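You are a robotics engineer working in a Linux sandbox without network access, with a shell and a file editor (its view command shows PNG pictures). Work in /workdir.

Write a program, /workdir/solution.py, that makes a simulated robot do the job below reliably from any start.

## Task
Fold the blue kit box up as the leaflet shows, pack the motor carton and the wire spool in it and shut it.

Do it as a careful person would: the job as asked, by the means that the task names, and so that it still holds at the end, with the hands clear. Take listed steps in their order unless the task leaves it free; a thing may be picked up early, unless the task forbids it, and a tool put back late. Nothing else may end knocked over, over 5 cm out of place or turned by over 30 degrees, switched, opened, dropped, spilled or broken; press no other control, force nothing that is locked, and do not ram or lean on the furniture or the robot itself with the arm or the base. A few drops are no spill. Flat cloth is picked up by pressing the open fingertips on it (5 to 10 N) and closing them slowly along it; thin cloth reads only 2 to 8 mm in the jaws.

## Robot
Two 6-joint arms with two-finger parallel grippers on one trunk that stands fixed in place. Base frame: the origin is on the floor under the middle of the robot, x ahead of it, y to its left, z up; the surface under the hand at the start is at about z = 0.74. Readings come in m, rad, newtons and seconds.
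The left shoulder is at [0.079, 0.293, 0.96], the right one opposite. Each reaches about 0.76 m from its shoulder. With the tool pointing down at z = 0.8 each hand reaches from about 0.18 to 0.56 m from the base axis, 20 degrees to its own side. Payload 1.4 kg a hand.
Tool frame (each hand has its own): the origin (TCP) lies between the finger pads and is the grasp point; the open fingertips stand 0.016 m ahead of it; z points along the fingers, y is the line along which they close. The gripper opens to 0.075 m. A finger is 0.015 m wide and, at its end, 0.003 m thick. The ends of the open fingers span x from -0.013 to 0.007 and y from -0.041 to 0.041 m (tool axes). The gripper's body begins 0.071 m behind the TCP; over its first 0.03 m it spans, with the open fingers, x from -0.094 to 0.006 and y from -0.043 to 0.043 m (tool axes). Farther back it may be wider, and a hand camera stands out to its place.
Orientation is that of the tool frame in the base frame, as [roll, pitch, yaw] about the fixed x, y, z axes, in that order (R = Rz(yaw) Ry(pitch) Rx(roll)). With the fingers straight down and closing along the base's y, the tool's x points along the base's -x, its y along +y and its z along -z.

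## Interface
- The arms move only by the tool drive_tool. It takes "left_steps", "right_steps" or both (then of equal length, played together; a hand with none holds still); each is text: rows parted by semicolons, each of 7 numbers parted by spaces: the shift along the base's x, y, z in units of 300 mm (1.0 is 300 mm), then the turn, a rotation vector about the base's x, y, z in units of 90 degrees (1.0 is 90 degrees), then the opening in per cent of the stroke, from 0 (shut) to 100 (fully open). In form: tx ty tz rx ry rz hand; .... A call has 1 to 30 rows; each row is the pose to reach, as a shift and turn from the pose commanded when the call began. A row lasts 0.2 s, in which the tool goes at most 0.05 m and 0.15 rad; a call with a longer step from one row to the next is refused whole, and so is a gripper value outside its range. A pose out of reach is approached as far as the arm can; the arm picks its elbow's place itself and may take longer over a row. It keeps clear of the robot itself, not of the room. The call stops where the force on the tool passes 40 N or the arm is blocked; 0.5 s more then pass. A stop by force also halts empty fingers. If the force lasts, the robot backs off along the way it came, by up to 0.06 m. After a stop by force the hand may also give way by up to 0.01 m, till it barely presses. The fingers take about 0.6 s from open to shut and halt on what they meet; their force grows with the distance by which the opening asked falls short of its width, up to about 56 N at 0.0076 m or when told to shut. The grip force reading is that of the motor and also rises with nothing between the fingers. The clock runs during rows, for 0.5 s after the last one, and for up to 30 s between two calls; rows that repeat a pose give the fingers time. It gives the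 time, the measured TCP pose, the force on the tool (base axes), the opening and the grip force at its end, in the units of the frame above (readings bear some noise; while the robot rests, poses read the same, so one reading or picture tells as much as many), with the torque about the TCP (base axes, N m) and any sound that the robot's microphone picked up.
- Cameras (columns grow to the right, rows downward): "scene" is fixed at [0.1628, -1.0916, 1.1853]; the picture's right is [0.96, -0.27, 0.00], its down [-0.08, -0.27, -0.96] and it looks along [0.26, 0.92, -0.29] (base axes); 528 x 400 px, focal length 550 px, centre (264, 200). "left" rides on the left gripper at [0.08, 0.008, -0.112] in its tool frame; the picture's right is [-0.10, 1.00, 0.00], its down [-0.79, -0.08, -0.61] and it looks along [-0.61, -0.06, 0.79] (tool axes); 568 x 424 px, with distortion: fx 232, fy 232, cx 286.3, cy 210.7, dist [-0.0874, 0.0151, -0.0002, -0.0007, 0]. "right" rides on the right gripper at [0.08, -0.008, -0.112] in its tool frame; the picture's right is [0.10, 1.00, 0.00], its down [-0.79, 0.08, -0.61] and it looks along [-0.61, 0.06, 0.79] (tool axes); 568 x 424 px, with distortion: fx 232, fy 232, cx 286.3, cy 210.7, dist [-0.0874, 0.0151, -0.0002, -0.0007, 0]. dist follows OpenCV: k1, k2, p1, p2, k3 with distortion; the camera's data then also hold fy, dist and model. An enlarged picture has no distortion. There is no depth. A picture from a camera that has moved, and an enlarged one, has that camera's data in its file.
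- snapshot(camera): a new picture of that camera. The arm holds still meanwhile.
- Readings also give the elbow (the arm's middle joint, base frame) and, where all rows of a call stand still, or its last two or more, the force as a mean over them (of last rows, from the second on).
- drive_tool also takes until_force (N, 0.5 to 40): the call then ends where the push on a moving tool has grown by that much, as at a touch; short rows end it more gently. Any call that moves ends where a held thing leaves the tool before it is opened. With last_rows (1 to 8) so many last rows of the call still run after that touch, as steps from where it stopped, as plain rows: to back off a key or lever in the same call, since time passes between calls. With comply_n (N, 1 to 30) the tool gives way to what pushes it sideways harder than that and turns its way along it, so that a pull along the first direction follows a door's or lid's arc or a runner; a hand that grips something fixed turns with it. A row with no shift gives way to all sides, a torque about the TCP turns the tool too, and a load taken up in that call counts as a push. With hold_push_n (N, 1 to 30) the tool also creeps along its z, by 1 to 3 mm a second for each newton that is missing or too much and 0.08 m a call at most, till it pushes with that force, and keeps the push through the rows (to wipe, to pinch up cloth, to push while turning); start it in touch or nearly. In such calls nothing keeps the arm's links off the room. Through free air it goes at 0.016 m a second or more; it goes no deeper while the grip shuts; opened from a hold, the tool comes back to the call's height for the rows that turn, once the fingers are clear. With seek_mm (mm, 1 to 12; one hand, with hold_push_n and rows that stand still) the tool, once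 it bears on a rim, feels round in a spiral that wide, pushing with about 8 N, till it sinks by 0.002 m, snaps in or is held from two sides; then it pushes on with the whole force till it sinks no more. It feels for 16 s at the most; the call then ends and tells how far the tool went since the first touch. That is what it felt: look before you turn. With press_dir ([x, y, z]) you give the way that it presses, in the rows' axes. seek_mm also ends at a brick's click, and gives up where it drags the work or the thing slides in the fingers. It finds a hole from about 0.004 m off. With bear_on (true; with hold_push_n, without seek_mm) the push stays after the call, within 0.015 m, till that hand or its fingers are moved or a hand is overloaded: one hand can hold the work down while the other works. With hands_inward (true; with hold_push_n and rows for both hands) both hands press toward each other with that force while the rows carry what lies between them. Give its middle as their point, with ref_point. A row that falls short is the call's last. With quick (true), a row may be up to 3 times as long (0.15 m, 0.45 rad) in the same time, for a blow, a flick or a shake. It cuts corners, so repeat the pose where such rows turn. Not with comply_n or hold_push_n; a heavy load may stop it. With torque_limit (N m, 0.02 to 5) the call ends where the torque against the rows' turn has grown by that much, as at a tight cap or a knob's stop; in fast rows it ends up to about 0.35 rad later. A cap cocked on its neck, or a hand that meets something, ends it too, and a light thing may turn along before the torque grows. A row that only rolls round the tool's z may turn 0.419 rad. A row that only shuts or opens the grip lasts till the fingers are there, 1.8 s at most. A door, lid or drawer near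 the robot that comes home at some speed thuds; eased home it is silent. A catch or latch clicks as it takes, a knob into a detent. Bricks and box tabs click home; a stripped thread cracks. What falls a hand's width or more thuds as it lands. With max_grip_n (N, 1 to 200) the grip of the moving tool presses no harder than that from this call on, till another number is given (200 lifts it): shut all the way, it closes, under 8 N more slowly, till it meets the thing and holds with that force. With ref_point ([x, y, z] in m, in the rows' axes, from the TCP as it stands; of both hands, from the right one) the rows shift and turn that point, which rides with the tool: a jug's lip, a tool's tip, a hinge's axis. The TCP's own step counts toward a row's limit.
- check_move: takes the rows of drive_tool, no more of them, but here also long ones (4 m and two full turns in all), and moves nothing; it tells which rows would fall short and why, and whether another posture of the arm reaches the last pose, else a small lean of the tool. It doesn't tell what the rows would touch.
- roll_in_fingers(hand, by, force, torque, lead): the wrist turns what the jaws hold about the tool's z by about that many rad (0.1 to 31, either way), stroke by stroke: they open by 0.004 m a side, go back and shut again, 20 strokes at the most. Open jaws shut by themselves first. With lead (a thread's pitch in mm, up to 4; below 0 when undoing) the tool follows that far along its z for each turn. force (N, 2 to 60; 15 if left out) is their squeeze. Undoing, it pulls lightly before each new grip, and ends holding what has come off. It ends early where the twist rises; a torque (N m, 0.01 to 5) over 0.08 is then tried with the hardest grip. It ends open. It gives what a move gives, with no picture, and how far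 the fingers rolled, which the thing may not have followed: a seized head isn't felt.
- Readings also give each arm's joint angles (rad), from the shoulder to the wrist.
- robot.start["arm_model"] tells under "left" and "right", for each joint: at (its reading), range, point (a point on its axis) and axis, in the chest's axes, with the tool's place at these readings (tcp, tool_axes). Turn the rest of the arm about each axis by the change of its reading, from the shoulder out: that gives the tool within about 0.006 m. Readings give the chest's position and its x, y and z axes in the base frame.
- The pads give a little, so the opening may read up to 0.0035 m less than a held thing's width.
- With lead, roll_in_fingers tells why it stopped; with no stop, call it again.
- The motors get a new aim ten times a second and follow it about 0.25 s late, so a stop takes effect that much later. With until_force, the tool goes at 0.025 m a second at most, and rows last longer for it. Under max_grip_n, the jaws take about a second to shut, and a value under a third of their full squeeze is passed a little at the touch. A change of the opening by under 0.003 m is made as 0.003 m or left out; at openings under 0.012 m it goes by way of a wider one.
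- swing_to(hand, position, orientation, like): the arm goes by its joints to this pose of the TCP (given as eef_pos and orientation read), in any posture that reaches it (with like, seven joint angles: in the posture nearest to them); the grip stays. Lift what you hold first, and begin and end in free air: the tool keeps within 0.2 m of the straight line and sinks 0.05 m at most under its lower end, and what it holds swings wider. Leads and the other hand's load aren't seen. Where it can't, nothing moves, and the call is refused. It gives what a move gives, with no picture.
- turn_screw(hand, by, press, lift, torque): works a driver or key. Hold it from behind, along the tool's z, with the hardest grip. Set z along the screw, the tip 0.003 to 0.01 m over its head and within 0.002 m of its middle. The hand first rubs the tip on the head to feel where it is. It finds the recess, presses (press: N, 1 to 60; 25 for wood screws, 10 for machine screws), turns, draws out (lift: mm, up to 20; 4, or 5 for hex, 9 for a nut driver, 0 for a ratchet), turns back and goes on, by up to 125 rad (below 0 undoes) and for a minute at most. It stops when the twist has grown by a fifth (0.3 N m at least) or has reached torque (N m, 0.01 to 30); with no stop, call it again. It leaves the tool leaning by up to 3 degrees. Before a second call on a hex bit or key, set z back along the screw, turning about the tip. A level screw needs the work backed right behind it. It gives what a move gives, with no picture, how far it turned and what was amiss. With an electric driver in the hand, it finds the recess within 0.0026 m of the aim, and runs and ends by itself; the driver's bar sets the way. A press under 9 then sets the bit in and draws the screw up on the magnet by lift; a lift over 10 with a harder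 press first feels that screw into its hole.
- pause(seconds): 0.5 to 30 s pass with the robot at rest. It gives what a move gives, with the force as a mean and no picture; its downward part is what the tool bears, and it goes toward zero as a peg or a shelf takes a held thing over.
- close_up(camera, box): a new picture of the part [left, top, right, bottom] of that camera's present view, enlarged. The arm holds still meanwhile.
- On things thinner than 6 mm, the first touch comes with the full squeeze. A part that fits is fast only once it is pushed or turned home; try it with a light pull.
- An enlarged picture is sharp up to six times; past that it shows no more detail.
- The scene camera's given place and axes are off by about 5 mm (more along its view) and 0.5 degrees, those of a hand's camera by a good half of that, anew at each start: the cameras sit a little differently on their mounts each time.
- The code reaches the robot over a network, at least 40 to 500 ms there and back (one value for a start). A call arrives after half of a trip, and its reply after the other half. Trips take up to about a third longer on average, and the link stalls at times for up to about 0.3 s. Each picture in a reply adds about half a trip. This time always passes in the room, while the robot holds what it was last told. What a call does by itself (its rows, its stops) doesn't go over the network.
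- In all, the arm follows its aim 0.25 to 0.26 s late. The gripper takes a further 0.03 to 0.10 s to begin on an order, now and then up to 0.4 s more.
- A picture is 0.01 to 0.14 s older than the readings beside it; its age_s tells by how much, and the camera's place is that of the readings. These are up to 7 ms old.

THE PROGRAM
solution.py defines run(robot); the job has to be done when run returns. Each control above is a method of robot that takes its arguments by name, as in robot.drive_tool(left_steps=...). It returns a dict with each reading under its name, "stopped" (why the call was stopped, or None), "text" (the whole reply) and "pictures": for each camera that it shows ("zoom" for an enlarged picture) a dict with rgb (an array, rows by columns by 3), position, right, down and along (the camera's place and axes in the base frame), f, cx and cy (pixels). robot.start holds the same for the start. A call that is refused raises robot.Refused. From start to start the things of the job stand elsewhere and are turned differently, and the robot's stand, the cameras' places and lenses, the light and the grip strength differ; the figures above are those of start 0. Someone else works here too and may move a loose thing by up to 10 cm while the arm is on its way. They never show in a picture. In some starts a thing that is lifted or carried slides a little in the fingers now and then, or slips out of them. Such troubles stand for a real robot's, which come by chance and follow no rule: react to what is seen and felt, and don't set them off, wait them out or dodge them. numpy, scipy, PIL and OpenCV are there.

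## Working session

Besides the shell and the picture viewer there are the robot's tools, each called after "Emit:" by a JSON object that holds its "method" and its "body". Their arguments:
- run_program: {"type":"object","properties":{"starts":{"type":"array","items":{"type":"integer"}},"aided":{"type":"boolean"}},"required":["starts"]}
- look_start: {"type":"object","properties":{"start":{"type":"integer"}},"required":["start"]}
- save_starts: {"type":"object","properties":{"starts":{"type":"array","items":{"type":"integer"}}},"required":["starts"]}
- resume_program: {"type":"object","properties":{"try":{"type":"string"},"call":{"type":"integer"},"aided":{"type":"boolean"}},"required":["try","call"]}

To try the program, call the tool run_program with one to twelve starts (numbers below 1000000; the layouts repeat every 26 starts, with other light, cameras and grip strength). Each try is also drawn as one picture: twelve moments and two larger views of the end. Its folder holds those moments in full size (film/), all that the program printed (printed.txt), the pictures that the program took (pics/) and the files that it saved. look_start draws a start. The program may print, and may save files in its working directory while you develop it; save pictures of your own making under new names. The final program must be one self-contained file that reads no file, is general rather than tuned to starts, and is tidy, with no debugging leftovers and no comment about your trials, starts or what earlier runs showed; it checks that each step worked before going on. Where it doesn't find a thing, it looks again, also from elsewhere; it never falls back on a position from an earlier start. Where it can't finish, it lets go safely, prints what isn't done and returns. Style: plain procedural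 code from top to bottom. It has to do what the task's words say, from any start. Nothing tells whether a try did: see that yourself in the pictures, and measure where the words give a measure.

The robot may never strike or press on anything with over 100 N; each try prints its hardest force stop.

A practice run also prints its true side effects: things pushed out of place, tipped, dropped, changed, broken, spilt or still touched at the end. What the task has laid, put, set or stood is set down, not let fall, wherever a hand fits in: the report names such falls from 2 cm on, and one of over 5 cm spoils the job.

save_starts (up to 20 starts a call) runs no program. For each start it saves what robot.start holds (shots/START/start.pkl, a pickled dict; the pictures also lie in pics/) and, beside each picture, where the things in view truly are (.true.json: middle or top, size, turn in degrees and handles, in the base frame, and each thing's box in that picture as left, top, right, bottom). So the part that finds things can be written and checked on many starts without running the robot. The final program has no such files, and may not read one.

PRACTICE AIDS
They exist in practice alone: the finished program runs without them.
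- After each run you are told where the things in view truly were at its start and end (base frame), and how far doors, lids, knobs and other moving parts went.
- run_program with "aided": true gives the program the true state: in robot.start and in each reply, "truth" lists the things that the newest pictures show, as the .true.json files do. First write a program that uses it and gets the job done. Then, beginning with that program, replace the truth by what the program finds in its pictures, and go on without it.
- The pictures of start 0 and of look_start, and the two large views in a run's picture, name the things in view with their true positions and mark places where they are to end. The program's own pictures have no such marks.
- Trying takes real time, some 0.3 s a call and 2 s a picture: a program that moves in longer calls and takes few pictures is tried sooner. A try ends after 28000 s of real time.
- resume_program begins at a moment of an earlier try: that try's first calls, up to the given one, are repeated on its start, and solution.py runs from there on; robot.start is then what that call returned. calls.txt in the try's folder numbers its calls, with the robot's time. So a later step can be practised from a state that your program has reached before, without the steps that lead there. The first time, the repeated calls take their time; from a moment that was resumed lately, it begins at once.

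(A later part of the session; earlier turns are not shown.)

```bash
cd /workdir; cat dev/lib1.py
```

```text
def grav_tau(pts,axs,R):
    com=[(pts[1]+pts[2])/2,(pts[2]+pts[3])/2,pts[4],pts[5]+R[:,2]*0.04]; m=[1.2,1.0,0.6,0.7]; first=[1,2,3,5]
    return np.array([sum(axs[j]@np.cross(c-pts[j],[0,0,-9.8*mm]) for c,mm,f in zip(com,m,first) if f>=j) for j in range(1,5)])
def true_fk(A,x,q):
    p,R,pts,axs=A.fk(q,True); dq=x[:6].copy(); dq[1:5]+=x[18:22]*grav_tau(pts,axs,R)
    p,R=A.fk(q+dq); E=expm(x[15:18])
    return E@(p-A.pt[0])+A.pt[0]+x[12:15],E@R
def mk(dq,cam,base,g): return np.r_[np.radians(dq),np.array(cam[:3])/1e3,np.radians(cam[3:]),np.array(base[:3])/1e3,np.radians(base[3:]),np.array(g)/1e3]
CAL14={'left':mk([0.31,-0.14,0.16,-1.77,1.36,-0.28],[-2.4,-0.6,-1.4,-0.28,-0.16,0.01],[-6.8,-1.2,0.1,-0.18,-0.71,-0.18],[1.3,-0.4,5.6,20.8]),
 'right':mk([0.06,-0.22,0.5,0.83,-0.64,2.64],[-1.3,1.9,4.6,0.36,0.08,0.01],[7.8,-1.1,0.3,-0.07,-0.59,-0.18],[1,0.8,6.1,11.9])}
SHORT={'left side':'sideL','right side':'sideR','left front ear':'fearL','right front ear':'fearR','left back ear':'bearL','right back ear':'bearR','front wall':'front','wall top':'top','inner wall':'inner','back wall':'back','lid flap':'flap','lid':'lid','left lid wing':'wingL','right lid wing':'wingR'}
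TIP=np.array([0,0,0.016])
def frame(z,x):
    z=np.array(z,float); z/=np.linalg.norm(z); x=np.array(x,float); x=x-z*(x@z); x/=np.linalg.norm(x); return np.c_[x,np.cross(z,x),z]
class C(B):
    def __init__(s,robot,cal):
        super().__init__(robot); s.cal=cal; s.A={h:Arm(robot.start,h) for h in cal}; s.out=open('log.txt','w'); s.T={}
        s.upd(robot.start); s.setbox()
    def upd(s,r):
        for t in r.get('truth',[]): s.T[t['name']]=t
    def setbox(s):
        t=s.T['blue kit box']; s.c=np.array(t['centre'][:2]+[0.74]); s.Rb=rz(t['yaw']+90)
    def q(s,h): return np.array(s.last[h+'_joint angles'])[JI]
    def tocmd(s,h,pb,Rb):
        """pb: tip in box mm, Rb: tool axes in box frame"""
        R=s.Rb@Rb; p=s.c+s.Rb@np.array(pb)/1e3-R@TIP; A=s.A[h]; pc,Rc=p,R; q=None
        for i in range(4):
            q,e=A.ik(pc,Rc,q); pt,Rt=true_fk(A,s.cal[h],q); p0,R0=A.fk(q); pc=p0+p-pt; Rc=R@Rt.T@R0
        if e>1e-3 or np.min(np.minimum(q-A.rng[:,0],A.rng[:,1]-q))<0.03: s.say('REACH',h,pb,round(e,3),q.round(2))
        return pc,Rc
    def tip(s,h):
        A=s.A[h]; q=s.q(h); pt,Rt=true_fk(A,s.cal[h],q); p0,R0=A.fk(q); p,R=s.pose(h)
        pt=pt+p-p0; Rt=Rt@R0.T@R
        return s.Rb.T@(pt+Rt@TIP-s.c)*1e3, s.Rb.T@Rt
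    def mv(s,left=None,right=None,tag='',**kw):
        W={h:[(*s.tocmd(h,p,R),g) for p,R,g in w] for h,w in (('left',left),('right',right)) if w}
        r=s.go(**W,**kw); s.upd(r)
        for h,w in (('left',left),('right',right)):
            if w:
                p,R=s.tip(h); s.say(tag,'STOP' if r['stopped'] else '',h[0],'cmd %.0f %.0f %.0f'%tuple(w[-1][0]),'is %.1f %.1f %.1f'%tuple(p),'F %.0f %.0f %.0f'%tuple(s.Rb.T@r[h+'_force']),'g%.0f'%(r[h+'_finger_gap']*1e3),s.state(),[l for l in r['text'].split('\n') if 'sound' in l or 'click' in l or 'short' in l] or '')
        return r
    def state(s):
        t=s.T['blue kit box']; d=s.Rb.T@(np.array(t['centre'])-s.c)*1e3
        return 'box(%.0f,%.0f,y%.0f,t%.0f) '%(*d[:2],t['yaw']+90,t['tilt'])+' '.join('%s=%.0f'%(SHORT.get(k[13:],k[13:]),t['now']) for k,t in s.T.items() if abs(t.get('now',0))>0.6)
    def say(s,*a): print(*a,file=s.out,flush=True)
    def see(s,pb=(0,0,20),size=0.35):
        r=s.zoom_at(s.c+s.Rb@np.array(pb)/1e3,size); s.upd(r)
    def snap(s,cam):
        r=s.r.snapshot(camera=cam); s.upd(r); return r
def side_pose(s,theta,gamma=0,u=0,r=14,dn=0,dz=0):
    """tip pose for pinching side s (1 left) at absolute angle theta; base tilted by gamma about the far crease"""
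    g=np.radians(gamma); t=np.radians(theta)
    c=np.array([u,-s*86.5+s*173*np.cos(g),1.5+173*np.sin(g)+dz]); e=np.array([0,s*np.cos(t),np.sin(t)]); n=np.array([0,-s*np.sin(t),np.cos(t)])
    return c+r*e+dn*n, frame(-e,[-1,0,0])
def resume(robot):
    st=pickle.load(open('/workdir/shots/14/start.pkl','rb'))
    for k in st:
        if k not in robot.start: robot.start[k]=st[k]
    robot.start['pictures']=st['pictures']
    robot.start['truth']=robot.snapshot(camera='scene')['truth']
    b=C(robot,CAL14)
    for h in b.cmd:
        if b.cmd[h][2]<20: b.cmd[h][2]=0
        b.cmd[h][2]=min(100,b.cmd[h][2])
    return b
HN={1:'left',-1:'right'}
def look(b,tag='',pb=(0,0,30),size=0.4): b.see(pb,size); b.say('==>',tag,b.last['time'],b.state())
def lean(s,t,f=0):
    """tool of the hand on side s, pointing inward by t degrees and forward by f"""
    return rx(-s*t)@ry(-f)@DOWN
def hold(b,s,u,v,t=17,f=6,d=33):
    R=lean(s,t,f); h=HN[s]
    b.mv(**{h:[([u,v,75],R,0),([u,v,12],R,0)]}); b.mv(**{h:[([u,v,-d],R,0)]},step=0.012)
def unhold(b,s,park=True):
    h=HN[s]; p,R=b.tip(h)
    b.mv(**{h:[([p[0],p[1],15],R,0),([p[0],p[1],85],R,0)]+([([0,s*200,110],lean(s,15),0)] if park else [])})
def finger(s,u,v,z,t,g=100):
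    """outer fingertip of hand s at (u,v,z)"""
    R=lean(s,t); return (np.array([u,v,z])-s*R[:,1]*(g*0.375+(1.2 if g else 0)),R,g)
Z=np.array([0,0,1.]); U=np.array([1.,0,0]); V=np.array([0,1.,0])
def rad(a): return np.radians(a)
def wait(b,sec,h='right'):
    b.go(**{h:[(None,None,None)]},hold=int(sec/0.2)); b.upd(b.last)
def servo(b,paths,off=None,gain=0.9,cap=45,axes=(1,1,1),extra=0,tol=2.5,**kw):
    """paths: {hand:[wp,...]}; every waypoint is one call, errors are fed back"""
    off=off or {h:np.zeros(3) for h in paths}; n=len(next(iter(paths.values())))
    for i in list(range(n))+[n-1]*extra:
        b.mv(**{h:[(np.array(w[i][0])+off[h],w[i][1],w[i][2])] for h,w in paths.items()},**kw); worst=0
        for h,w in paths.items():
            e=(np.array(w[i][0])-b.tip(h)[0])*axes; worst=max(worst,np.linalg.norm(e)); off[h]=off[h]+gain*e
            off[h]*=min(1,cap/(np.linalg.norm(off[h])+1e-9))
        if i==n-1 and worst<tol: break
    return off
def pinch(c,d,th,r=14,phi=25,fwd=U,dn=0,gap=0):
    t=rad(th); e=d*np.cos(t)+Z*np.sin(t); n=-d*np.sin(t)+Z*np.cos(t)
    return (np.array(c)+r*e+dn*n, frame(-e*np.cos(rad(phi))+fwd*np.sin(rad(phi)),-fwd), gap/0.75)
def drag(b,goal,yaw):
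    b.snap('scene'); b.setbox()
    RL,RR=lean(1,8,8),lean(-1,8,8)
    pl,pr=np.array([-20,108,0.]),np.array([-20,-108,0.])
    b.mv(left=[(pl+60*Z,RL,0),(pl+12*Z,RL,0)],right=[(pr+60*Z,RR,0),(pr+12*Z,RR,0)])
    b.mv(left=[(pl-4*Z,RL,0)],right=[(pr-4*Z,RR,0)],step=0.008)
    d=b.Rb.T@(np.r_[goal,0.74]-b.c)*1e3; a=yaw-np.degrees(np.arctan2(b.Rb[1,0],b.Rb[0,0]))
    ts=np.linspace(0,1,4)[1:]
    servo(b,dict(left=[(rz(a*t)@pl+d*t-4*Z,RL,0) for t in ts],right=[(rz(a*t)@pr+d*t-4*Z,RR,0) for t in ts]),axes=(1,1,0),extra=3,cap=30,tol=4,gain=0.7,step=0.01)
    b.mv(left=[(rz(a)@pl+d-2*Z,RL,0),(rz(a)@pl+d+60*Z,RL,0)],right=[(rz(a)@pr+d-2*Z,RR,0),(rz(a)@pr+d+60*Z,RR,0)])
    look(b,'dragged want %s %s'%(d,yaw)); b.setbox()
def lever(b):
    hold(b,1,-10,112,t=24,d=26)
    pre=20
    def M(*a,**k): b.mv(right=[finger(-1,*a,10)],**k)
    M(-20,-155,40); M(-20,-145,-6,step=0.008); M(-20,-130+pre,-4,step=0.004)
    ws=[finger(-1,-20,86.5-216.5*np.cos(a)+pre*np.cos(a/2),4+216.5*np.sin(a)-pre*np.sin(a/2),10) for a in np.radians([10,21,33,42])]
    b.mv(right=ws+ws[-1:]*5+ws[::-1][1:]+[finger(-1,-20,-150,45,10)],step=0.145,quick=True)
    look(b,'lever')
def scoop(b,h,c,d,L,fwd=U,phi=20,G=45,r=14):
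    """slide the lower finger under a panel of length L and pinch it at 32 deg"""
    def low(r,z): 
        p,R,g=pinch(c,d,32,0,phi,fwd,dn=G/2+1.2,gap=G); return (p+d*r+Z*(z-c[2]),R,g)
    b.mv(**{h:[low(L+35,60),low(L+22,20)]}); b.mv(**{h:[low(L+16,0)]},step=0.01); b.mv(**{h:[low(L+16,6)]})
    servo(b,{h:[low(r+2,5.5)]},axes=(1,1,0),extra=2,cap=20,tol=3,step=0.006)
    b.mv(**{h:[pinch(c,d,32,r,phi,fwd,dn=g/2,gap=g) for g in (34,22,10,0)]},hold=3)
def turn(b,h,c,d,a0,a1,fwd=U,phi=25,r=14,dz=-2,hold=0):
    n=int(abs(a1-a0)/7.5)+1
    b.mv(**{h:[pinch(np.array(c)+dz*Z,d,a,r,phi,fwd) for a in np.linspace(a0,a1,n+1)[1:]]},astep=0.135,hold=hold)
def release(b,h,c,d,a,fwd=U,phi=25,r=14,G=24):
    b.mv(**{h:[pinch(c,d,a,r,phi,fwd,gap=G)]},hold=2); b.mv(**{h:[pinch(c,d,a,r+65,phi,fwd,gap=G)]})
def park(b,s): b.mv(**{HN[s]:[([0,s*200,130],lean(s,15),0)]})
def wedge(hd,tilt=0,tdir=0):
    """tool down, wedge heading hd, leaning tilt deg toward heading tdir"""
    return rz(tdir)@ry(-tilt)@rz(-tdir)@rz(hd)@DOWN
def ear(b,s,e,amax=152,side=78):
    h=HN[s]; z=16; c=np.array([e*73.5,s*(86.5+26/np.tan(rad(side))),z])
    R=wedge(-s*125) if e<0 else wedge(0,10,0)
    def P(a,r=32,n=6): return (c+r*np.array([e*np.cos(rad(a)),-s*np.sin(rad(a)),0])+n*np.array([e*np.sin(rad(a)),s*np.cos(rad(a)),0]),R,0)
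    p0=P(0,22,40)[0] if e<0 else P(0,22,18)[0]
    b.mv(**{h:[(p0+70*Z,R,0),(p0,R,0)]})
    b.mv(**{h:[P(a,r) for a,r in ((30,24),(55,26),(75,30),(95,32),(115,32),(135,32))]},step=0.012); look(b,'ear 135')
    off=servo(b,{h:[P(amax)]},extra=3,cap=20,tol=1.5); wait(b,2,h); look(b,'ear over')
    b.mv(**{h:[P(a) for a in (130,105,80)]+[(P(80)[0]+70*Z,R,0)]}); look(b,'ear')
def earpose(s,e,a,side=80,r=20,z=14,gap=0,dn=0,phi=0):
    t=rad(side); up=np.array([0,s*np.cos(t),np.sin(t)]); inn=np.array([0,-s*np.sin(t),np.cos(t)])
    d=e*U*np.cos(rad(a))+inn*np.sin(rad(a)); n=-e*U*np.sin(rad(a))+inn*np.cos(rad(a))
    return (np.array([e*73.5,s*86.5,1.5])+up*z+d*r+n*dn,frame(-up*np.cos(rad(phi))+d*np.sin(rad(phi)),-d),gap/0.75)
def ear(b,s,e,side=80):
    h=HN[s]; a0,amax,phi=(24,150,-8) if e<0 else (0,143,0)
    P=lambda a,**k: earpose(s,e,a,side,phi=phi,r=18,**k)
    p,R,g=P(a0,gap=44,dn=-12 if e<0 else 0)
    pre=[(p+80*Z,wedge(s*90),g)] if e<0 else []
    pre=[(p+80*Z,wedge(-s*80),g)] if e<0 else []
    b.mv(**{h:pre+[(p+60*Z,R,g),(p,R,g)]},astep=0.135)
    b.mv(**{h:[P(a0,gap=0)]},hold=3); look(b,'ear pinched')
    b.mv(**{h:[P(a) for a in np.linspace(a0,amax,17)[1:]]},astep=0.135,hold=18); look(b,'ear over')
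    b.mv(**{h:[P(a) for a in np.linspace(amax,88,9)[1:]]},astep=0.135)
    b.mv(**{h:[P(88,gap=24)]},hold=2); b.mv(**{h:[P(88,gap=24,z=80)]}); look(b,'ear')
def carry(w,pivot,Rot_,shift=(0,0,0)):
    return (np.array(pivot)+Rot_@(w[0]-np.array(pivot))+np.array(shift),Rot_@w[1],w[2])
def shift_to(b,goal,yaw):
    return b.Rb.T@(np.r_[goal,0.74]-b.c)*1e3, yaw-np.degrees(np.arctan2(b.Rb[1,0],b.Rb[0,0]))
def front_up(b,goal=(0.42,-0.04),yaw=45):
    c=np.array([0,-86.5,1.5]); phi=-14
    G=lambda r=14,gap=0: pinch(c,-V,78,r,phi,gap=gap)
    b.mv(right=[G(80,40),G(12,40)]); b.mv(right=[G()],hold=3)
    d,a=shift_to(b,goal,yaw)
    def Pn(p,t): 
        w=carry(G(),[-76.5,0,0],ry(-p),(np.interp(p,[30,80],[0,70]),0,-np.interp(p,[0,30,80],[0,4,12])))
        return carry(w,[0,0,0],rz(a*t),d*t)
    b.mv(right=[Pn(p,t) for p,t in ((10,0),(20,0),(28,0.2),(32,0.5),(36,0.75),(45,1),(55,1),(65,1),(73,1),(80,1))],hold=15); look(b,'pitch',(50,0,100),0.6)
    b.mv(right=[Pn(p,1) for p in (70,60,50,40,30,20,10,0)])
    b.mv(right=[carry(G(14,24),[0,0,0],rz(a),d)],hold=2); b.mv(right=[carry(G(110,24),[0,0,0],rz(a),d)]); look(b,'front'); b.setbox()
def press(b,h,u,v,R,d=30):
    b.mv(**{h:[([u,v,90],R,0),([u,v,12],R,0)]}); b.mv(**{h:[([u,v,-d],R,0)]},step=0.012)
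def lead(u,z,t,g,v=-15):
    R=ry(-t)@wedge(90); a=np.array([np.cos(rad(t)),0,np.sin(rad(t))])
    return (np.array([u,v,z])-a*g/2,R,g/0.75)
def roll_over(b):
    b.mv(right=[lead(-175,120,35,40),lead(-170,48,35,40)])
    b.mv(right=[lead(u,z,35,40) for u,z in ((-145,47),(-128,63),(-102,74),(-72,74))],step=0.012); look(b,'curl',(-60,0,30),0.25)
    off=None
    for u,z,t,g in ((-55,64,35,40),(-46,52,33,40),(-43,44,28,40),(-46,32,12,33),(-55,22,2,23),(-62,19,0,15)):
        off=servo(b,{'right':[lead(u,z,t,g)]},off,extra=1,cap=45,step=0.012); look(b,'curl',(-60,0,30),0.25)
    w=lead(-68.7,18,0,9.3)
    r=b.mv(right=[(w[0]+off['right'],w[1],0)],hold=4); look(b,'crimp',(-60,0,30),0.25); b.say(r['text'])
    b.mv(right=[(w[0],w[1],0)]); b.mv(right=[(w[0],w[1],40)],hold=2); b.mv(right=[(w[0]+90*Z,w[1],40)]); look(b,'free')
def world(b): b.c=np.array([0,0,0.74]); b.Rb=np.eye(3)
def item_pose(b,name,s):
    t=b.T[name]; hd=t['yaw'] if name=='motor carton' else 0
    return np.array(t['centre'][:2])*1e3,(hd+90+s*10)%180-90-s*10
def shift_item(b,name,s,to,hd2=0,z2=0):
    b.snap('scene'); world(b); h=HN[s]; p,hd=item_pose(b,name,s); R=wedge(hd,8,0); R2=wedge(hd2,8,0)
    b.mv(**{h:[([*p,90],R,100),([*p,5],R,100)]}); b.mv(**{h:[([*p,5],R,0)]},hold=4,max_grip_n=20)
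    b.mv(**{h:[([*p,100],R,0),([*to,100],R2,0),([*to,4+z2],R2,0)]}); b.mv(**{h:[([*to,4+z2],R2,85)]},hold=2,max_grip_n=200); b.mv(**{h:[([*to,100],R2,85)]})
def sides(b):
    lever(b); b.setbox()
    cR=np.array([-20,-86.5,1.5]); cL=np.array([-20,86.5,1.5])
    scoop(b,'right',cR,-V,43)
    def up(g): return np.array([-20,86.5-173*np.cos(rad(g)),1.5+173*np.sin(rad(g))])
    b.mv(right=[pinch(up(g),-V,a) for g,a in ((10,40),(20,50),(30,60),(36,70))],hold=10)
    unhold(b,1)
    b.mv(right=[pinch(up(g),-V,a) for g,a in ((24,70),(12,75),(0,80))])
    turn(b,'right',cR,-V,80,139,dz=-7,hold=20); turn(b,'right',cR,-V,139,80); look(b,'back'); b.setbox()
    scoop(b,'left',cL,V,43)
    release(b,'right',cR,-V,80); park(b,-1)
    turn(b,'left',cL,V,32,139,dz=-7,hold=20); turn(b,'left',cL,V,139,80)
    release(b,'left',cL,V,80); park(b,1); look(b,'sides'); b.setbox()
def ears(b,e):
    hold(b,-1,-30*e,-45,d=18); ear(b,1,e); park(b,1); unhold(b,-1); b.setbox()
    hold(b,1,-30*e,45,d=18); ear(b,-1,e); park(b,-1); unhold(b,1); look(b,'ears'); b.setbox()
def quarter(b,goal=(0.375,-0.03),yaw=90):
    c=np.array([-10,-86.5,1.5])
    G=lambda th,r=14,gap=0: pinch(c,-V,th,r,12,gap=gap)
    b.mv(right=[G(80,80,40),G(80,12,40)]); b.mv(right=[G(80)],hold=3)
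    d,a=shift_to(b,goal,yaw)
    def Pn(p,t,th,r=14,gap=0): 
        w=carry(G(th,r,gap),[-76.5,0,0],ry(-p),(0,0,-p/6))
        return carry(w,[0,0,0],rz(a*t),d*t)
    b.mv(right=[Pn(*k) for k in ((10,0,80),(20,0.1,85),(22,0.3,90),(22,0.5,92),(22,0.7,94),(22,0.85,95),(26,1,95))],hold=8); look(b,'pitch',(50,0,100),0.6)
    b.mv(right=[Pn(p,1,95) for p in (15,7,0)])
    b.mv(right=[Pn(0,1,95,14,40)],hold=2); b.mv(right=[Pn(0,1,95,90,40)]); look(b,'quarter'); b.setbox()
def inner_pose(al,be,r=14,phi=25,gap=0,dz=0,v=10,du=0):
    c=np.array([-76.5,v,1.5])+43.5*np.array([-np.cos(rad(al)),0,np.sin(rad(al))])+6.3*np.array([-np.cos(rad(al+be/2)),0,np.sin(rad(al+be/2))])
    return pinch(c+dz*Z+du*U,-U,al+be,r,phi,-V,gap=gap)
def precrease(b):
    scoop(b,'right',np.array([-126.3,10,1.5]),-U,44.5,fwd=-V); look(b,'pinched',(-100,0,20),0.25)
    b.mv(right=[inner_pose(0,be,dz=-be/8) for be in np.linspace(32,138,15)[1:]],astep=0.135,hold=18); look(b,'over',(-100,0,20),0.25)
    b.mv(right=[inner_pose(al,138-al,dz=-17*max(0,1-al/30),du=al/8) for al in np.linspace(0,60,7)[1:]],hold=10); look(b,'raised',(-100,0,20),0.25)
    b.mv(right=[inner_pose(al,80) for al in (50,42,35)])
    b.mv(right=[inner_pose(35,80,gap=24)],hold=2); b.mv(right=[inner_pose(35,80,r=80,gap=24)]); look(b,'released',(-100,0,20),0.25)
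def park(b,s,y=280):
    b.mv(**{HN[s]:[(b.Rb.T@(np.array([0.33,s*y/1e3,0.89])-b.c)*1e3,b.Rb.T@wedge(0),0)]})
def unhold(b,s,prk=True):
    h=HN[s]; p,R=b.tip(h)
    b.mv(**{h:[([p[0],p[1],15],R,0),([p[0],p[1],85],R,0)]})
    if prk: park(b,s)
def lead(u,z,t,g,v=10):
    R=ry(-t)@wedge(-90); a=np.array([np.cos(rad(t)),0,np.sin(rad(t))])
    return (np.array([u,v,z])-a*g/2,R,g/0.75)
def press(b,h,u,v,R,d=30):
    b.mv(**{h:[([u,v,90],R,0),([u,v,12],R,0)]}); off=np.zeros(3)
    for z in (-d/4,-d*0.6,-d):
        b.mv(**{h:[(np.array([u,v,z])+off,R,0)]},step=0.012); off+=(np.array([u,v,0])-b.tip(h)[0])*[1,1,0]*1.3

def resume(robot,run=None):
    st=pickle.load(open('/workdir/shots/14/start.pkl','rb')); t=robot.start['time']
    for k in st:
        if k not in robot.start: robot.start[k]=st[k]
    robot.start['pictures']=st['pictures']
    robot.start['truth']=robot.snapshot(camera='scene')['truth']
    b=C(robot,CAL14)
    for h in b.cmd:
        if b.cmd[h][2]<20: b.cmd[h][2]=0
        b.cmd[h][2]=min(100,b.cmd[h][2])
    if run:
        H=pickle.load(open('/workdir/runs/%03d_start14/cmds.pkl'%run,'rb')); b.cmd=H[max(k for k in H if k<=t+0.05)]
    return b
def said(r): return [l for l in r['text'].split('\n') if ': [' not in l and not l.startswith(('time','left_','right_','truth','stops'))]
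def angs(b):
    return {SHORT[k[13:]]:t['now'] for k,t in b.T.items() if 'now' in t and k[13:] in SHORT}
def ppose(ang,k,along,r,up,phi=90,gap=0,dn=0,rev=False,a=None):
    """tip on panel k, r mm from its hinge, 'along' mm on the hinge axis; the tool comes from the hinge's end 'up' (phi=90) or from the free edge (phi=0)"""
    ang=dict(ang)
    if a is not None: ang[k]=a
    R,t=fold(ang)[k]; p=PANELS[k]; d=np.cross(Z,p['axis']); up=np.array(up,float)
    q=p['pt']*1e3+d*r+up*along+Z*dn
    z=-d*np.cos(rad(phi))-up*np.sin(rad(phi)); x=-d*np.sin(rad(phi))+up*np.cos(rad(phi))
    return (R@q+t*1e3+1.5*Z,R@frame(z,-x if rev else x),gap/0.75)
def back_ear(b,s):
    k='bearL' if s>0 else 'bearR'; A=angs(b); rev=s<0; a0=0 if rev else 18
    P=lambda a,along=(22 if rev else 16),**kw: ppose(A,k,86.5+along,36 if rev else 18,s*V,rev=rev,a=a,**kw)
    b.mv(left=[P(a0,90,gap=40,dn=-a0/3),P(a0,gap=40,dn=-a0/3)]); b.mv(left=[P(a0)],hold=3)
    b.mv(left=[P(a) for a in np.linspace(a0,150,18)[1:]],astep=0.135,hold=18); look(b,'ear over')
    b.mv(left=[P(a) for a in np.linspace(150,88,9)[1:]],astep=0.135)
    b.mv(left=[P(88,gap=24)],hold=2); b.mv(left=[P(88,90,gap=24)]); look(b,'ear')
def wpose(b,p,R,g=0): return (b.Rb.T@(np.array(p)-b.c)*1e3,b.Rb.T@R,g)
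def grab_front(b,v=10):
    R=wedge(-90); b.mv(right=[([-73.4,v,100],R,40),([-73.4,v,15],R,40)]); b.mv(right=[([-73.4,v,15],R,0)],hold=3,max_grip_n=200)
def move_box(b,goal,yaw,v=10):
    d,a=shift_to(b,goal,yaw); w=([-73.4,v,15],wedge(-90),0)
    b.mv(right=[carry(w,[0,0,0],np.eye(3),6*Z),carry(w,[0,0,0],rz(a),d+6*Z),carry(w,[0,0,0],rz(a),d-15*Z)]); b.snap('scene'); b.setbox()
def hold_top(b,v=10,d=28):
    R=ry(-50)@wedge(-90); p=np.array([-62,v,44.])
    b.mv(right=[(p+70*Z,R,0),(p+12*Z,R,0)]); off=np.zeros(3)
    for z in (d/4,d*0.6,d):
        b.mv(right=[(p-z*Z+off,R,0)],step=0.012); off+=(p-b.tip('right')[0])*[1,1,0]*1.3
    b.setbox()
def flap_pose(back,lid,flap,r=14,gap=0,v=10,phi=20,dz=0,du=0):
    p,R,g=ppose(dict(back=back,lid=lid,flap=flap),'flap',v,r,V,phi=phi,gap=gap); return (p+dz*Z+du*U,R,g)
def back_wall(b):
    scoop(b,'left',np.array([263,10,1.5]),U,34.5,fwd=-V)
    for k in ((15,0,15),(35,0,5),(55,0,0),(75,0,0),(92,5,0)): b.mv(left=[flap_pose(*k)],astep=0.13)
    wait(b,3,'left'); look(b,'back up',(100,0,80),0.5)
    b.mv(left=[flap_pose(k,0,5) for k in (75,55)]); b.mv(left=[flap_pose(55,0,5,gap=24)],hold=2); b.mv(left=[flap_pose(55,0,5,r=70,gap=24)]); look(b,'back',(100,0,80),0.5)
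def wing(b,s):
    k='wingL' if s>0 else 'wingR'; A=angs(b); a0=12 if s>0 else 0
    P=lambda a,along=226,**kw: ppose(A,k,along,22,U,a=a,**kw)
    b.mv(left=[P(a0,320,gap=40),P(a0,gap=40)]); b.mv(left=[P(a0)],hold=3)
    b.mv(left=[P(a) for a in np.linspace(a0,150,18)[1:]],astep=0.135,hold=18); look(b,'wing over',(150,0,100),0.35)
    b.mv(left=[P(a) for a in np.linspace(150,85,9)[1:]],astep=0.135)
    b.mv(left=[P(85,gap=24)],hold=2); b.mv(left=[P(85,320,gap=24)]); look(b,'wing',(150,0,100),0.35)
```

```bash
cd /workdir; cat dev/vis.py dev/kin.py dev/off.py; for e in 24 28 35 36 38 39; do echo "## e$e"; cat dev/e$e.py; done
```

```text
import cv2
THICK=0.003
def _mirror(poly): return [(u,-v) for u,v in poly][::-1]
def _both(half): return half+_mirror(half)
def make_panels():
    """name: (parent, point on hinge, direction away from hinge, outline in mm, indices of edges that are creases)."""
    P={'base':(None,(0,0),(1,0),_both([(76.5,86.5),(-76.5,86.5)])),
       'front':('base',(-76.5,0),(-1,0),_both([(-76.5,88),(-120,88)])),
       'top':('front',(-120,0),(-1,0),_both([(-120,84),(-126.3,84)])),
       'inner':('top',(-126.3,0),(-1,0),_both([(-126.3,83.7),(-168,81)])),
       'back':('base',(76.5,0),(1,0),_both([(120,86.5),(76.5,86.5)])),
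       'lid':('back',(120,0),(1,0),_both([(263,83),(120,83)])),
       'flap':('lid',(263,0),(1,0),_both([(297.5,65.5),(263,77.2)]))}
    for s,k in ((1,'L'),(-1,'R')):
        f=(lambda p:p) if s>0 else _mirror
        P['side'+k]=('base',(0,s*86.5),(0,s),f([(73.5,86.5),(73.5,129.9),(-73.5,129.9),(-73.5,86.5)]))
        P['fear'+k]=('side'+k,(-73.5,0),(-1,0),f([(-73.5,90.1),(-73.5,127.9),(-110,127.9),(-129.6,117.8),(-129.6,90.1)]))
        P['bear'+k]=('side'+k,(73.5,0),(1,0),f([(123.7,90.1),(123.7,117.8),(104,127.9),(73.5,127.9),(73.5,90.1)]))
        P['wing'+k]=('lid',(0,s*83),(0,s),f([(255.5,83),(242.6,117),(164.5,117),(152,111),(141,104),(133,97.5),(128,90.5),(126,83)]))
    out={}
    for k,(par,pt,d,poly) in P.items():
        poly=np.array(poly,float)/1000; e=np.roll(poly,-1,0)-poly; n=np.c_[e[:,1],-e[:,0]]/np.linalg.norm(e,axis=1)[:,None]
        out[k]=dict(parent=par,pt=np.r_[pt,0]/1000,axis=np.cross(np.r_[d,0],[0,0,1.]),poly=poly,normal=n,off=(n*poly).sum(1))
    return out
PANELS=make_panels(); NAMES=list(PANELS)
SLOTS=[np.array([(-72.8,a),(-67.8,a),(-67.8,b),(-72.8,b)])/1000 for a,b in ((29.3,66.2),(-66.2,-29.3))]
def inside(k,uv):
    p=PANELS[k]; return (uv@p['normal'].T<p['off']).all(1)
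def make_samples(step=0.004):
    S=[]
    for i,k in enumerate(NAMES):
        p=PANELS[k]; loops=[p['poly']]+([s[::-1] for s in SLOTS] if k=='base' else [])
        for li,poly in enumerate(loops):
            for a,b in zip(poly,np.roll(poly,-1,0)):
                L=np.linalg.norm(b-a); t=(b-a)/L; n=max(1,int((L-0.002)/(step if li==0 and L>0.05 else step*0.6)))
                for j in range(n):
                    q=a+t*(0.001+(L-0.002)*(j+0.5)/n)
                    if k=='inner' and q[0]<-0.1675 and 0.027<abs(q[1])<0.068: continue
                    for side in (1,-1): S.append([i,side,q[0],q[1],t[0],t[1],li>0])
    return np.array(S)
SAMPLES=make_samples()
def fold(ang):
    F={}
    for k,p in PANELS.items():
        if p['parent'] is None: F[k]=(np.eye(3),np.zeros(3)); continue
        R,t=F[p['parent']]; E=expm(p['axis']*np.radians(ang.get(k,0.)))
        F[k]=(R@E,t+R@(p['pt']-E@p['pt']))
    return F
def project(cam,X):
    z=np.maximum(X[...,2],1e-3); x=X[...,0]/z; y=X[...,1]/z
    if 'dist' in cam:
        k1,k2,p1,p2,_=cam['dist']; r=np.minimum(x*x+y*y,4); g=1+k1*r+k2*r*r
        x,y=x*g+2*p1*x*y+p2*(r+2*x*x), y*g+p1*(r+2*y*y)+2*p2*x*y
    return np.stack([cam['cx']+cam['f']*x-0.5,cam['cy']+cam['f']*y-0.5],-1)
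def rays(cam,px):
    xy=(np.asarray(px,float)+0.5-[cam['cx'],cam['cy']])/cam['f']
    if 'dist' in cam: xy=cv2.undistortPointsIter(xy.reshape(-1,1,2),np.eye(3),np.array(cam['dist'],float),None,None,(1,12,0)).reshape(xy.shape)
    return np.concatenate([xy,np.ones(xy.shape[:-1]+(1,))],-1)
def cam_axes(cam): return Rot.from_matrix(np.array([cam['right'],cam['down'],cam['along']]).T).as_matrix()
def cast(F,o,d):
    """first hit of rays o+t d on the panels: depth, panel, and whether on a face."""
    best=np.full(len(d),np.inf); who=np.full(len(d),-1); face=np.zeros(len(d),bool)
    for i,k in enumerate(NAMES):
        R,t=F[k]; p=PANELS[k]; oo=R.T@(o-t); dd=d@R
        N=np.vstack([[0,0,1],[0,0,-1],np.c_[p['normal'],np.zeros(len(p['off']))]]); off=np.r_[THICK/2,THICK/2,p['off']]
        den=dd@N.T; den[np.abs(den)<1e-12]=1e-12; tt=(off-N@oo)/den
        ti=np.where(den<0,tt,-np.inf); t0=ti.max(1); t1=np.where(den>0,tt,np.inf).min(1)
        hit=(t0<t1)&(t0>0)&(t0<best); f=ti.argmax(1)<2
        if k=='base':
            q=oo+dd*t0[:,None]
            for s in SLOTS: f&=~((q[:,:2]>s.min(0))&(q[:,:2]<s.max(0))).all(1)
        best[hit]=t0[hit]; who[hit]=i; face[hit]=f[hit]
    return best,who,face
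def blueness(rgb):
    a=rgb.astype('f4'); b=a[...,2]-0.25*a[...,0]-0.75*a[...,1]
    return cv2.GaussianBlur(b,(0,0),0.6), cv2.GaussianBlur(b,(0,0),0.8)/(cv2.GaussianBlur(a[...,2],(0,0),0.8)+12)
def hand_hulls(gap):
    H=[]
    for s in (1,-1):
        g=gap/2
        H.append([(x,s*(g+y),z) for x0,z,th in ((-0.008,0.017,0.003),(-0.034,-0.01,0.007)) for x in (0.007,x0) for y in (0,th) for z in (z,)])
        H.append([(x,s*(g+y),z) for x0,z,th in ((-0.034,-0.01,0.007),(-0.07,-0.045,0.024)) for x in (0.007,x0) for y in (0,th) for z in (z,)])
        H.append([(x,s*(g+y),z) for x in (0.007,-0.095) for y in (-0.001,0.025) for z in (-0.043,-0.066)])
    H.append([(x,y,z) for x in (0.009,-0.095) for y in (-0.045,0.045) for z in (-0.058,-0.085)])
    H.append([(x,y,z) for x in (-0.014,-0.075) for y in (-0.03,0.03) for z in (-0.08,-0.2)])
    return [np.array(h) for h in H]
def hide_mask(cam,hands):
    """hands: list of (R,t,gap,margin) tool->camera"""
    m=np.zeros(cam['rgb'].shape[:2],np.uint8)
    for R,t,gap,mar in hands:
        for h in hand_hulls(gap):
            a,b=h[:,None],h[None]; X=(a+(b-a)*np.linspace(0,1,5)[:,None,None,None]).reshape(-1,3)@R.T+t
            X=X[(X[:,2]>0.01)&(np.hypot(X[:,0],X[:,1])<2*X[:,2])]
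            if len(X)>2:
                c=cv2.convexHull(np.round(project(cam,X)).astype(np.int32)); cv2.fillPoly(m,[c],1); cv2.polylines(m,[c],True,1,2*mar)
    return m
def sample(img,px):
    return cv2.remap(img,px[...,0].astype('f4'),px[...,1].astype('f4'),cv2.INTER_LINEAR,borderMode=cv2.BORDER_REPLICATE)
def edge_points(cam,R,t,ang,hide):
    """R,t: box->camera. visible model edge points where blue meets something else."""
    F=fold(ang); S=SAMPLES; idx=S[:,0].astype(int)
    Rs=np.array([F[k][0] for k in NAMES])[idx]; ts=np.array([F[k][1] for k in NAMES])[idx]
    loc=np.c_[S[:,2:4],S[:,1]*THICK/2]
    P=np.einsum('nij,nj->ni',Rs,loc)+ts; T=np.einsum('nij,nj->ni',Rs[:,:,:2],S[:,4:6]); N=Rs[:,:,2]*S[:,1:2]
    o=-R.T@t; v=o-P; v/=np.linalg.norm(v,axis=1)[:,None]
    X=P@R.T+t; px=project(cam,X); h,w=hide.shape
    ok=((v*N).sum(1)>0.12)&(X[:,2]>0.02)&(np.hypot(X[:,0],X[:,1])<1.9*X[:,2])&(px>3).all(1)&(px<[w-4,h-4]).all(1)
    P,T,px,idx,loc,side=P[ok],T[ok],px[ok],idx[ok],loc[ok],S[ok,1]
    if not ok.any(): return P,px,px,idx,loc
    tp=project(cam,(P+T*0.001)@R.T+t)-px; tp/=np.linalg.norm(tp,axis=1)[:,None]+1e-12
    n=np.c_[-tp[:,1],tp[:,0]]*side[:,None]
    _,w1,f1=cast(F,o,rays(cam,px-1.2*n)@R); _,w2,f2=cast(F,o,rays(cam,px+0.6*n)@R); _,w3,f3=cast(F,o,rays(cam,px+1.6*n)@R)
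    ok=(w1==idx)&f1&~f2&~f3&(hide[np.round(px[:,1]).astype(int),np.round(px[:,0]).astype(int)]==0)
    return P[ok],px[ok],n[ok],idx[ok],loc[ok]
def find_edges(B,Bn,hide,px,n,rng):
    s=np.arange(-rng-2,rng+2.01,0.5); Q=px[:,None]+s[None,:,None]*n[:,None]
    b=sample(B,Q); bn=sample(Bn,Q); hd=sample(hide.astype('f4'),Q)
    g=b[:,2:-6]-b[:,6:-2]; inn=bn[:,:-8]; out=np.minimum(bn[:,8:],bn[:,6:-2])
    rel=g/np.maximum(b[:,:-8],8)
    good=(inn>0.2)&(out<0.6*inn)&(hd[:,8:]+hd[:,:-8]==0)&(g>4)
    peak=np.zeros_like(good); peak[:,1:-1]=(g[:,1:-1]>=g[:,:-2])&(g[:,1:-1]>g[:,2:])
    sc=np.where(good&peak,np.minimum(rel,0.7)/(1+(s[4:-4]/rng)**2),0)
    j=np.clip(sc.argmax(1),1,g.shape[1]-2); i=np.arange(len(j)); ok=sc[i,j]>0.1
    den=g[i,j-1]-2*g[i,j]+g[i,j+1]; d=s[4:-4][j]+0.25*(g[i,j-1]-g[i,j+1])/np.where(den<-1e-6,den,-1e9)
    return d,ok
def chain(k):
    out=[]
    while PANELS[k]['parent']: out.append(k); k=PANELS[k]['parent']
    return out
def fit(cam,R,t,ang,hide,free={},sig=(0.02,0.1),ranges=(24,16,10,6,4,3,2,2),pivot=np.zeros(3)):
    """R,t: box->camera; the prior turns about pivot (box axes)."""
    B,Bn=blueness(cam['rgb']); ang=dict(ang); a0=dict(ang); fr=list(free); acc=np.zeros(6)
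    W=np.r_[[1/sig[0]]*3,[1/sig[1]]*3,[1/np.radians(free[k]) for k in fr]]**2; info={}
    for rng in ranges:
        P,px,n,idx,loc=edge_points(cam,R,t,ang,hide)
        if len(P)<5: break
        d,ok=find_edges(B,Bn,hide,px,n,rng); F=fold(ang)
        G=np.stack([((project(cam,(P+e*1e-4)@R.T+t)-px)*n).sum(1)/1e-4 for e in np.eye(3)],1)
        J=[G,np.cross(P-pivot,G)]
        for k in fr:
            Rk,tk=F[k]; p=PANELS[k]; on=np.array([k in chain(m) for m in NAMES])[idx]
            J.append(((np.cross(Rk@p['axis'],P-(Rk@p['pt']+tk))*G).sum(1)*on)[:,None])
        J=np.hstack(J); cur=np.r_[acc,[np.radians(ang.get(k,0)-a0.get(k,0)) for k in fr]]; x=np.zeros(len(W))
        for it in range(6):
            r=d-J@x; c=max(0.7,rng*0.5*0.7**it); w=ok/(1+(r/c)**2)**2/max(1.0,rng/3)**2
            H=J.T@(J*w[:,None])+np.diag(W); x=np.linalg.solve(H,J.T@(w*d)-W*cur)
        E=expm(x[3:6]); t=t+R@(x[:3]+pivot-E@pivot); R=R@E; acc+=x[:6]
        for k,dx in zip(fr,x[6:]): ang[k]=ang.get(k,0)+np.degrees(dx)
        good=ok&(np.abs(d-J@x)<1.2)
        info=dict(n=len(P),good=int(good.sum()),rms=float(np.sqrt(np.mean((d-J@x)[good]**2))) if good.any() else 9,H=H,px=px,okm=good,idx=idx,res=d-J@x,loc=loc,nrm=n)
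    return R,t,ang,info
def draw(cam,info,hide=None,sc=2):
    im=cv2.cvtColor(cam['rgb'],cv2.COLOR_RGB2BGR)
    if hide is not None: cv2.drawContours(im,cv2.findContours(hide,cv2.RETR_LIST,cv2.CHAIN_APPROX_NONE)[0],-1,(255,0,255),1)
    im=cv2.resize(im,None,fx=sc,fy=sc,interpolation=cv2.INTER_CUBIC)
    for p,g in zip(info.get('px',[]),info.get('okm',[])): cv2.circle(im,tuple(np.round((p+0.5)*sc-0.5).astype(int)),1,(0,255,255) if g else (0,0,255),-1)
    return im
def skew(a): return np.array([[0,-a[2],a[1]],[a[2],0,-a[0]],[-a[1],a[0],0]])
def expm(v):
    t=np.linalg.norm(v)
    if t<1e-12: return np.eye(3)
    K=skew(v/t); return np.eye(3)+np.sin(t)*K+(1-np.cos(t))*K@K
JI=[0,1,3,4,5,6]
class Arm:
    def __init__(s,start,h):
        m=start['arm_model'][h]; c=np.array(start['chest position']); A=np.array(start['chest axes']).T
        s.at=np.array(m['at'])[JI]; s.rng=np.array(m['range'])[JI]
        s.pt=np.array(m['point'])[JI]@A.T+c; s.ax=np.array(m['axis'])[JI]@A.T; s.ax/=np.linalg.norm(s.ax,axis=1)[:,None]
        s.tcp=A@np.array(m['tcp'])+c; s.R=A@Rot.from_matrix(np.array(m['tool_axes']).T).as_matrix()
    def fk(s,q,full=False):
        R=np.eye(3); t=np.zeros(3); pts=[]; axs=[]
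        for i in range(6):
            pts.append(R@s.pt[i]+t); axs.append(R@s.ax[i])
            E=expm(s.ax[i]*(q[i]-s.at[i])); t=t+R@(s.pt[i]-E@s.pt[i]); R=R@E
        p=R@s.tcp+t; R=R@s.R
        if full: return p,R,np.array(pts),np.array(axs)
        return p,R
    def jac(s,q):
        p,R,pts,axs=s.fk(q,True)
        return p,R,np.vstack([np.cross(axs,p-pts).T,axs.T])
    def ik(s,p1,R1,q=None,it=60):
        if q is None:
            a=np.arctan2(*(p1-s.pt[0])[1::-1]); best=None
            for r in (0,1.7,-1.7):
                c=s.ik(p1,R1,[a,0.6,1.5,0.8,1.57,r])
                if best is None or c[1]<best[1]: best=c
                if c[1]<1e-4: break
            return best
        q=np.array(q)
        for k in range(it):
            p,R,J=s.jac(q); e=np.r_[p1-p,0.2*Rot.from_matrix(R1@R.T).as_rotvec()]; J[3:]*=0.2
            if np.linalg.norm(e)<1e-5: break
            d=J.T@np.linalg.solve(J@J.T+1e-5*np.eye(6),e); d*=min(1,0.4/np.abs(d).max())
            q=np.clip(q+d,s.rng[:,0],s.rng[:,1])
        return q,np.linalg.norm(e)
import pickle
exec(open('/workdir/dev/lib0.py').read()); exec(open('/workdir/dev/kin.py').read()); exec(open('/workdir/dev/vis.py').read()); exec(open('/workdir/dev/lib1.py').read())
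st=pickle.load(open('/workdir/shots/14/start.pkl','rb'))
AR={h:Arm(st,h) for h in ('left','right')}
def margin(h,tip,R,q=None):
    A=AR[h]; q,e=A.ik(np.array(tip)-R@TIP,R,q); m=np.minimum(q-A.rng[:,0],A.rng[:,1]-q)
    return (m.min() if e<1e-3 else -e*10),q
## e24
def run(robot):
    b=C(robot,CAL14)
    shift_item(b,'motor carton',1,(490,380)); shift_item(b,'wire spool',-1,(490,-360))
    drag(b,(0.38,0.0),0); sides(b); ears(b,-1); quarter(b)
## e28
def run(robot):
    b=resume(robot)
    park(b,-1)
    press(b,'left',55,0,rz(-90)@lean(1,25,6))
    scoop(b,'right',np.array([-126.3,10,1.5]),-U,44.5,fwd=-V)
    for al in (30,50,70,90,100):
        b.mv(right=[inner_pose(al,10,du=al/8)],astep=0.13)
    wait(b,3); look(b,'raised',(-100,0,20),0.25)
    b.mv(right=[inner_pose(al,10) for al in (80,58)]); unhold(b,1); b.setbox()
    for al,be in ((40,45),(20,85),(5,120),(0,148)):
        b.mv(right=[inner_pose(al,be,dz=-be/12)],astep=0.13)
    wait(b,3); look(b,'over',(-100,0,20),0.25)
    b.mv(right=[inner_pose(al,be,dz=-4) for al,be in ((20,110),(35,85),(45,80))])
    b.mv(right=[inner_pose(45,80,gap=24)],hold=2); b.mv(right=[inner_pose(45,80,r=80,gap=24)]); look(b,'released',(-100,0,20),0.25)
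## e35
def run(robot):
    b=resume(robot); v=-35
    b.mv(right=[lead(-130,120,46,54,v),lead(-112,72,46,54,v)])
    RH=rz(-90)@lean(1,25,6); press(b,'left',55,0,RH); b.setbox(); H=b.cmd['left'][:]
    off=np.zeros(3)
    for u,z,t,g in ((-88,68,46,54),(-60,62,46,54),(-41,52,46,54),(-41,46,42,50),(-42.5,40.5,37,45),(-44,35,32,40),(-47.5,29.5,27,35),(-51,25,22,30),(-55,21,17,25),(-61.5,16,7,17),(-67,14,0,11)):
        w=lead(u,z,t,g,v)
        for k in range(3):
            r=b.mv(right=[(w[0]+off,w[1],w[2])],step=0.02); e=w[0]-b.tip('right')[0]
            if r['stopped']: b.go(left=[H]); continue
            off=np.clip(off+0.9*e,-45,45)
            if abs(e[2])<3: break
    P=lambda z,g,t=0: (np.array([-73.4,v,z]),ry(-t)@w[1],g)
    b.mv(right=[(w[0]+off,w[1],0)],hold=5,tag='grip'); b.setbox(); z=b.tip('right')[0][2]; b.mv(right=[P(z-8,0)],hold=4,max_grip_n=12); unhold(b,1,False); b.setbox()
    R=rx(-30)@wedge(180)
    b.mv(left=[([0,65,90],R,0),([-73,65,70],R,0)]); b.setbox(); off=servo(b,{'left':[([-73,65,58],R,0)]},extra=2,tol=1,cap=10)['left']
    for z in (45,35,25,15,5,-10,-25):
        b.setbox(); r=b.mv(left=[(np.array([-73,65,z])+off,R,0)],step=0.008); b.say(said(r)); off+=np.clip((np.array([-73,65,z])-b.tip('left')[0])*[1,1,0],-5,5)
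        if r['stopped']: break
    b.see((-60,0,30),0.25)
    r=b.mv(right=[P(15,30)],hold=4,tag='open'); b.say(said(r))
    r=b.mv(left=[([-73,70,90],R,0)]); b.see((-60,0,30),0.25)
## e36
def run(robot):
    b=resume(robot,45)
    for g in (6,3,1):
        b.go(right=[(None,None,0)],hold=12,max_grip_n=g); b.upd(b.last); b.say(g,b.last['right_finger_gap'],b.last['right_grasp_force'],b.state(),said(b.last))
    b.see((-60,0,30),0.15)
    r=b.snap('left'); r=b.snap('right')
    for g in (12,15):
        b.go(right=[(None,None,g/0.75)],hold=12,max_grip_n=200); b.upd(b.last); b.say(g,b.last['right_finger_gap'],b.last['right_grasp_force'],b.state(),said(b.last))
    b.go(right=[(None,None,0)],hold=12,max_grip_n=10); b.upd(b.last); b.say(g,b.last['right_finger_gap'],b.last['right_grasp_force'],b.state(),said(b.last))
## e38
def run(robot):
    b=resume(robot,47)
    p,R=b.tip('right'); b.mv(right=[(p,R,0)]); b.mv(right=[(p,R,40)],hold=2); b.mv(right=[(p+90*Z,R,40)]); b.setbox()
    hold_top(b)
    back_ear(b,1); back_ear(b,-1)
## e39
def run(robot):
    b=resume(robot,48); park(b,1)
    p,R=b.tip('right'); b.mv(right=[(p+50*Z,R,0)]); b.setbox()
    press(b,'right',-5,10,ry(-25)@wedge(-90)); b.setbox()
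    back_wall(b); b.setbox(); wing(b,1); b.setbox(); wing(b,-1)
```

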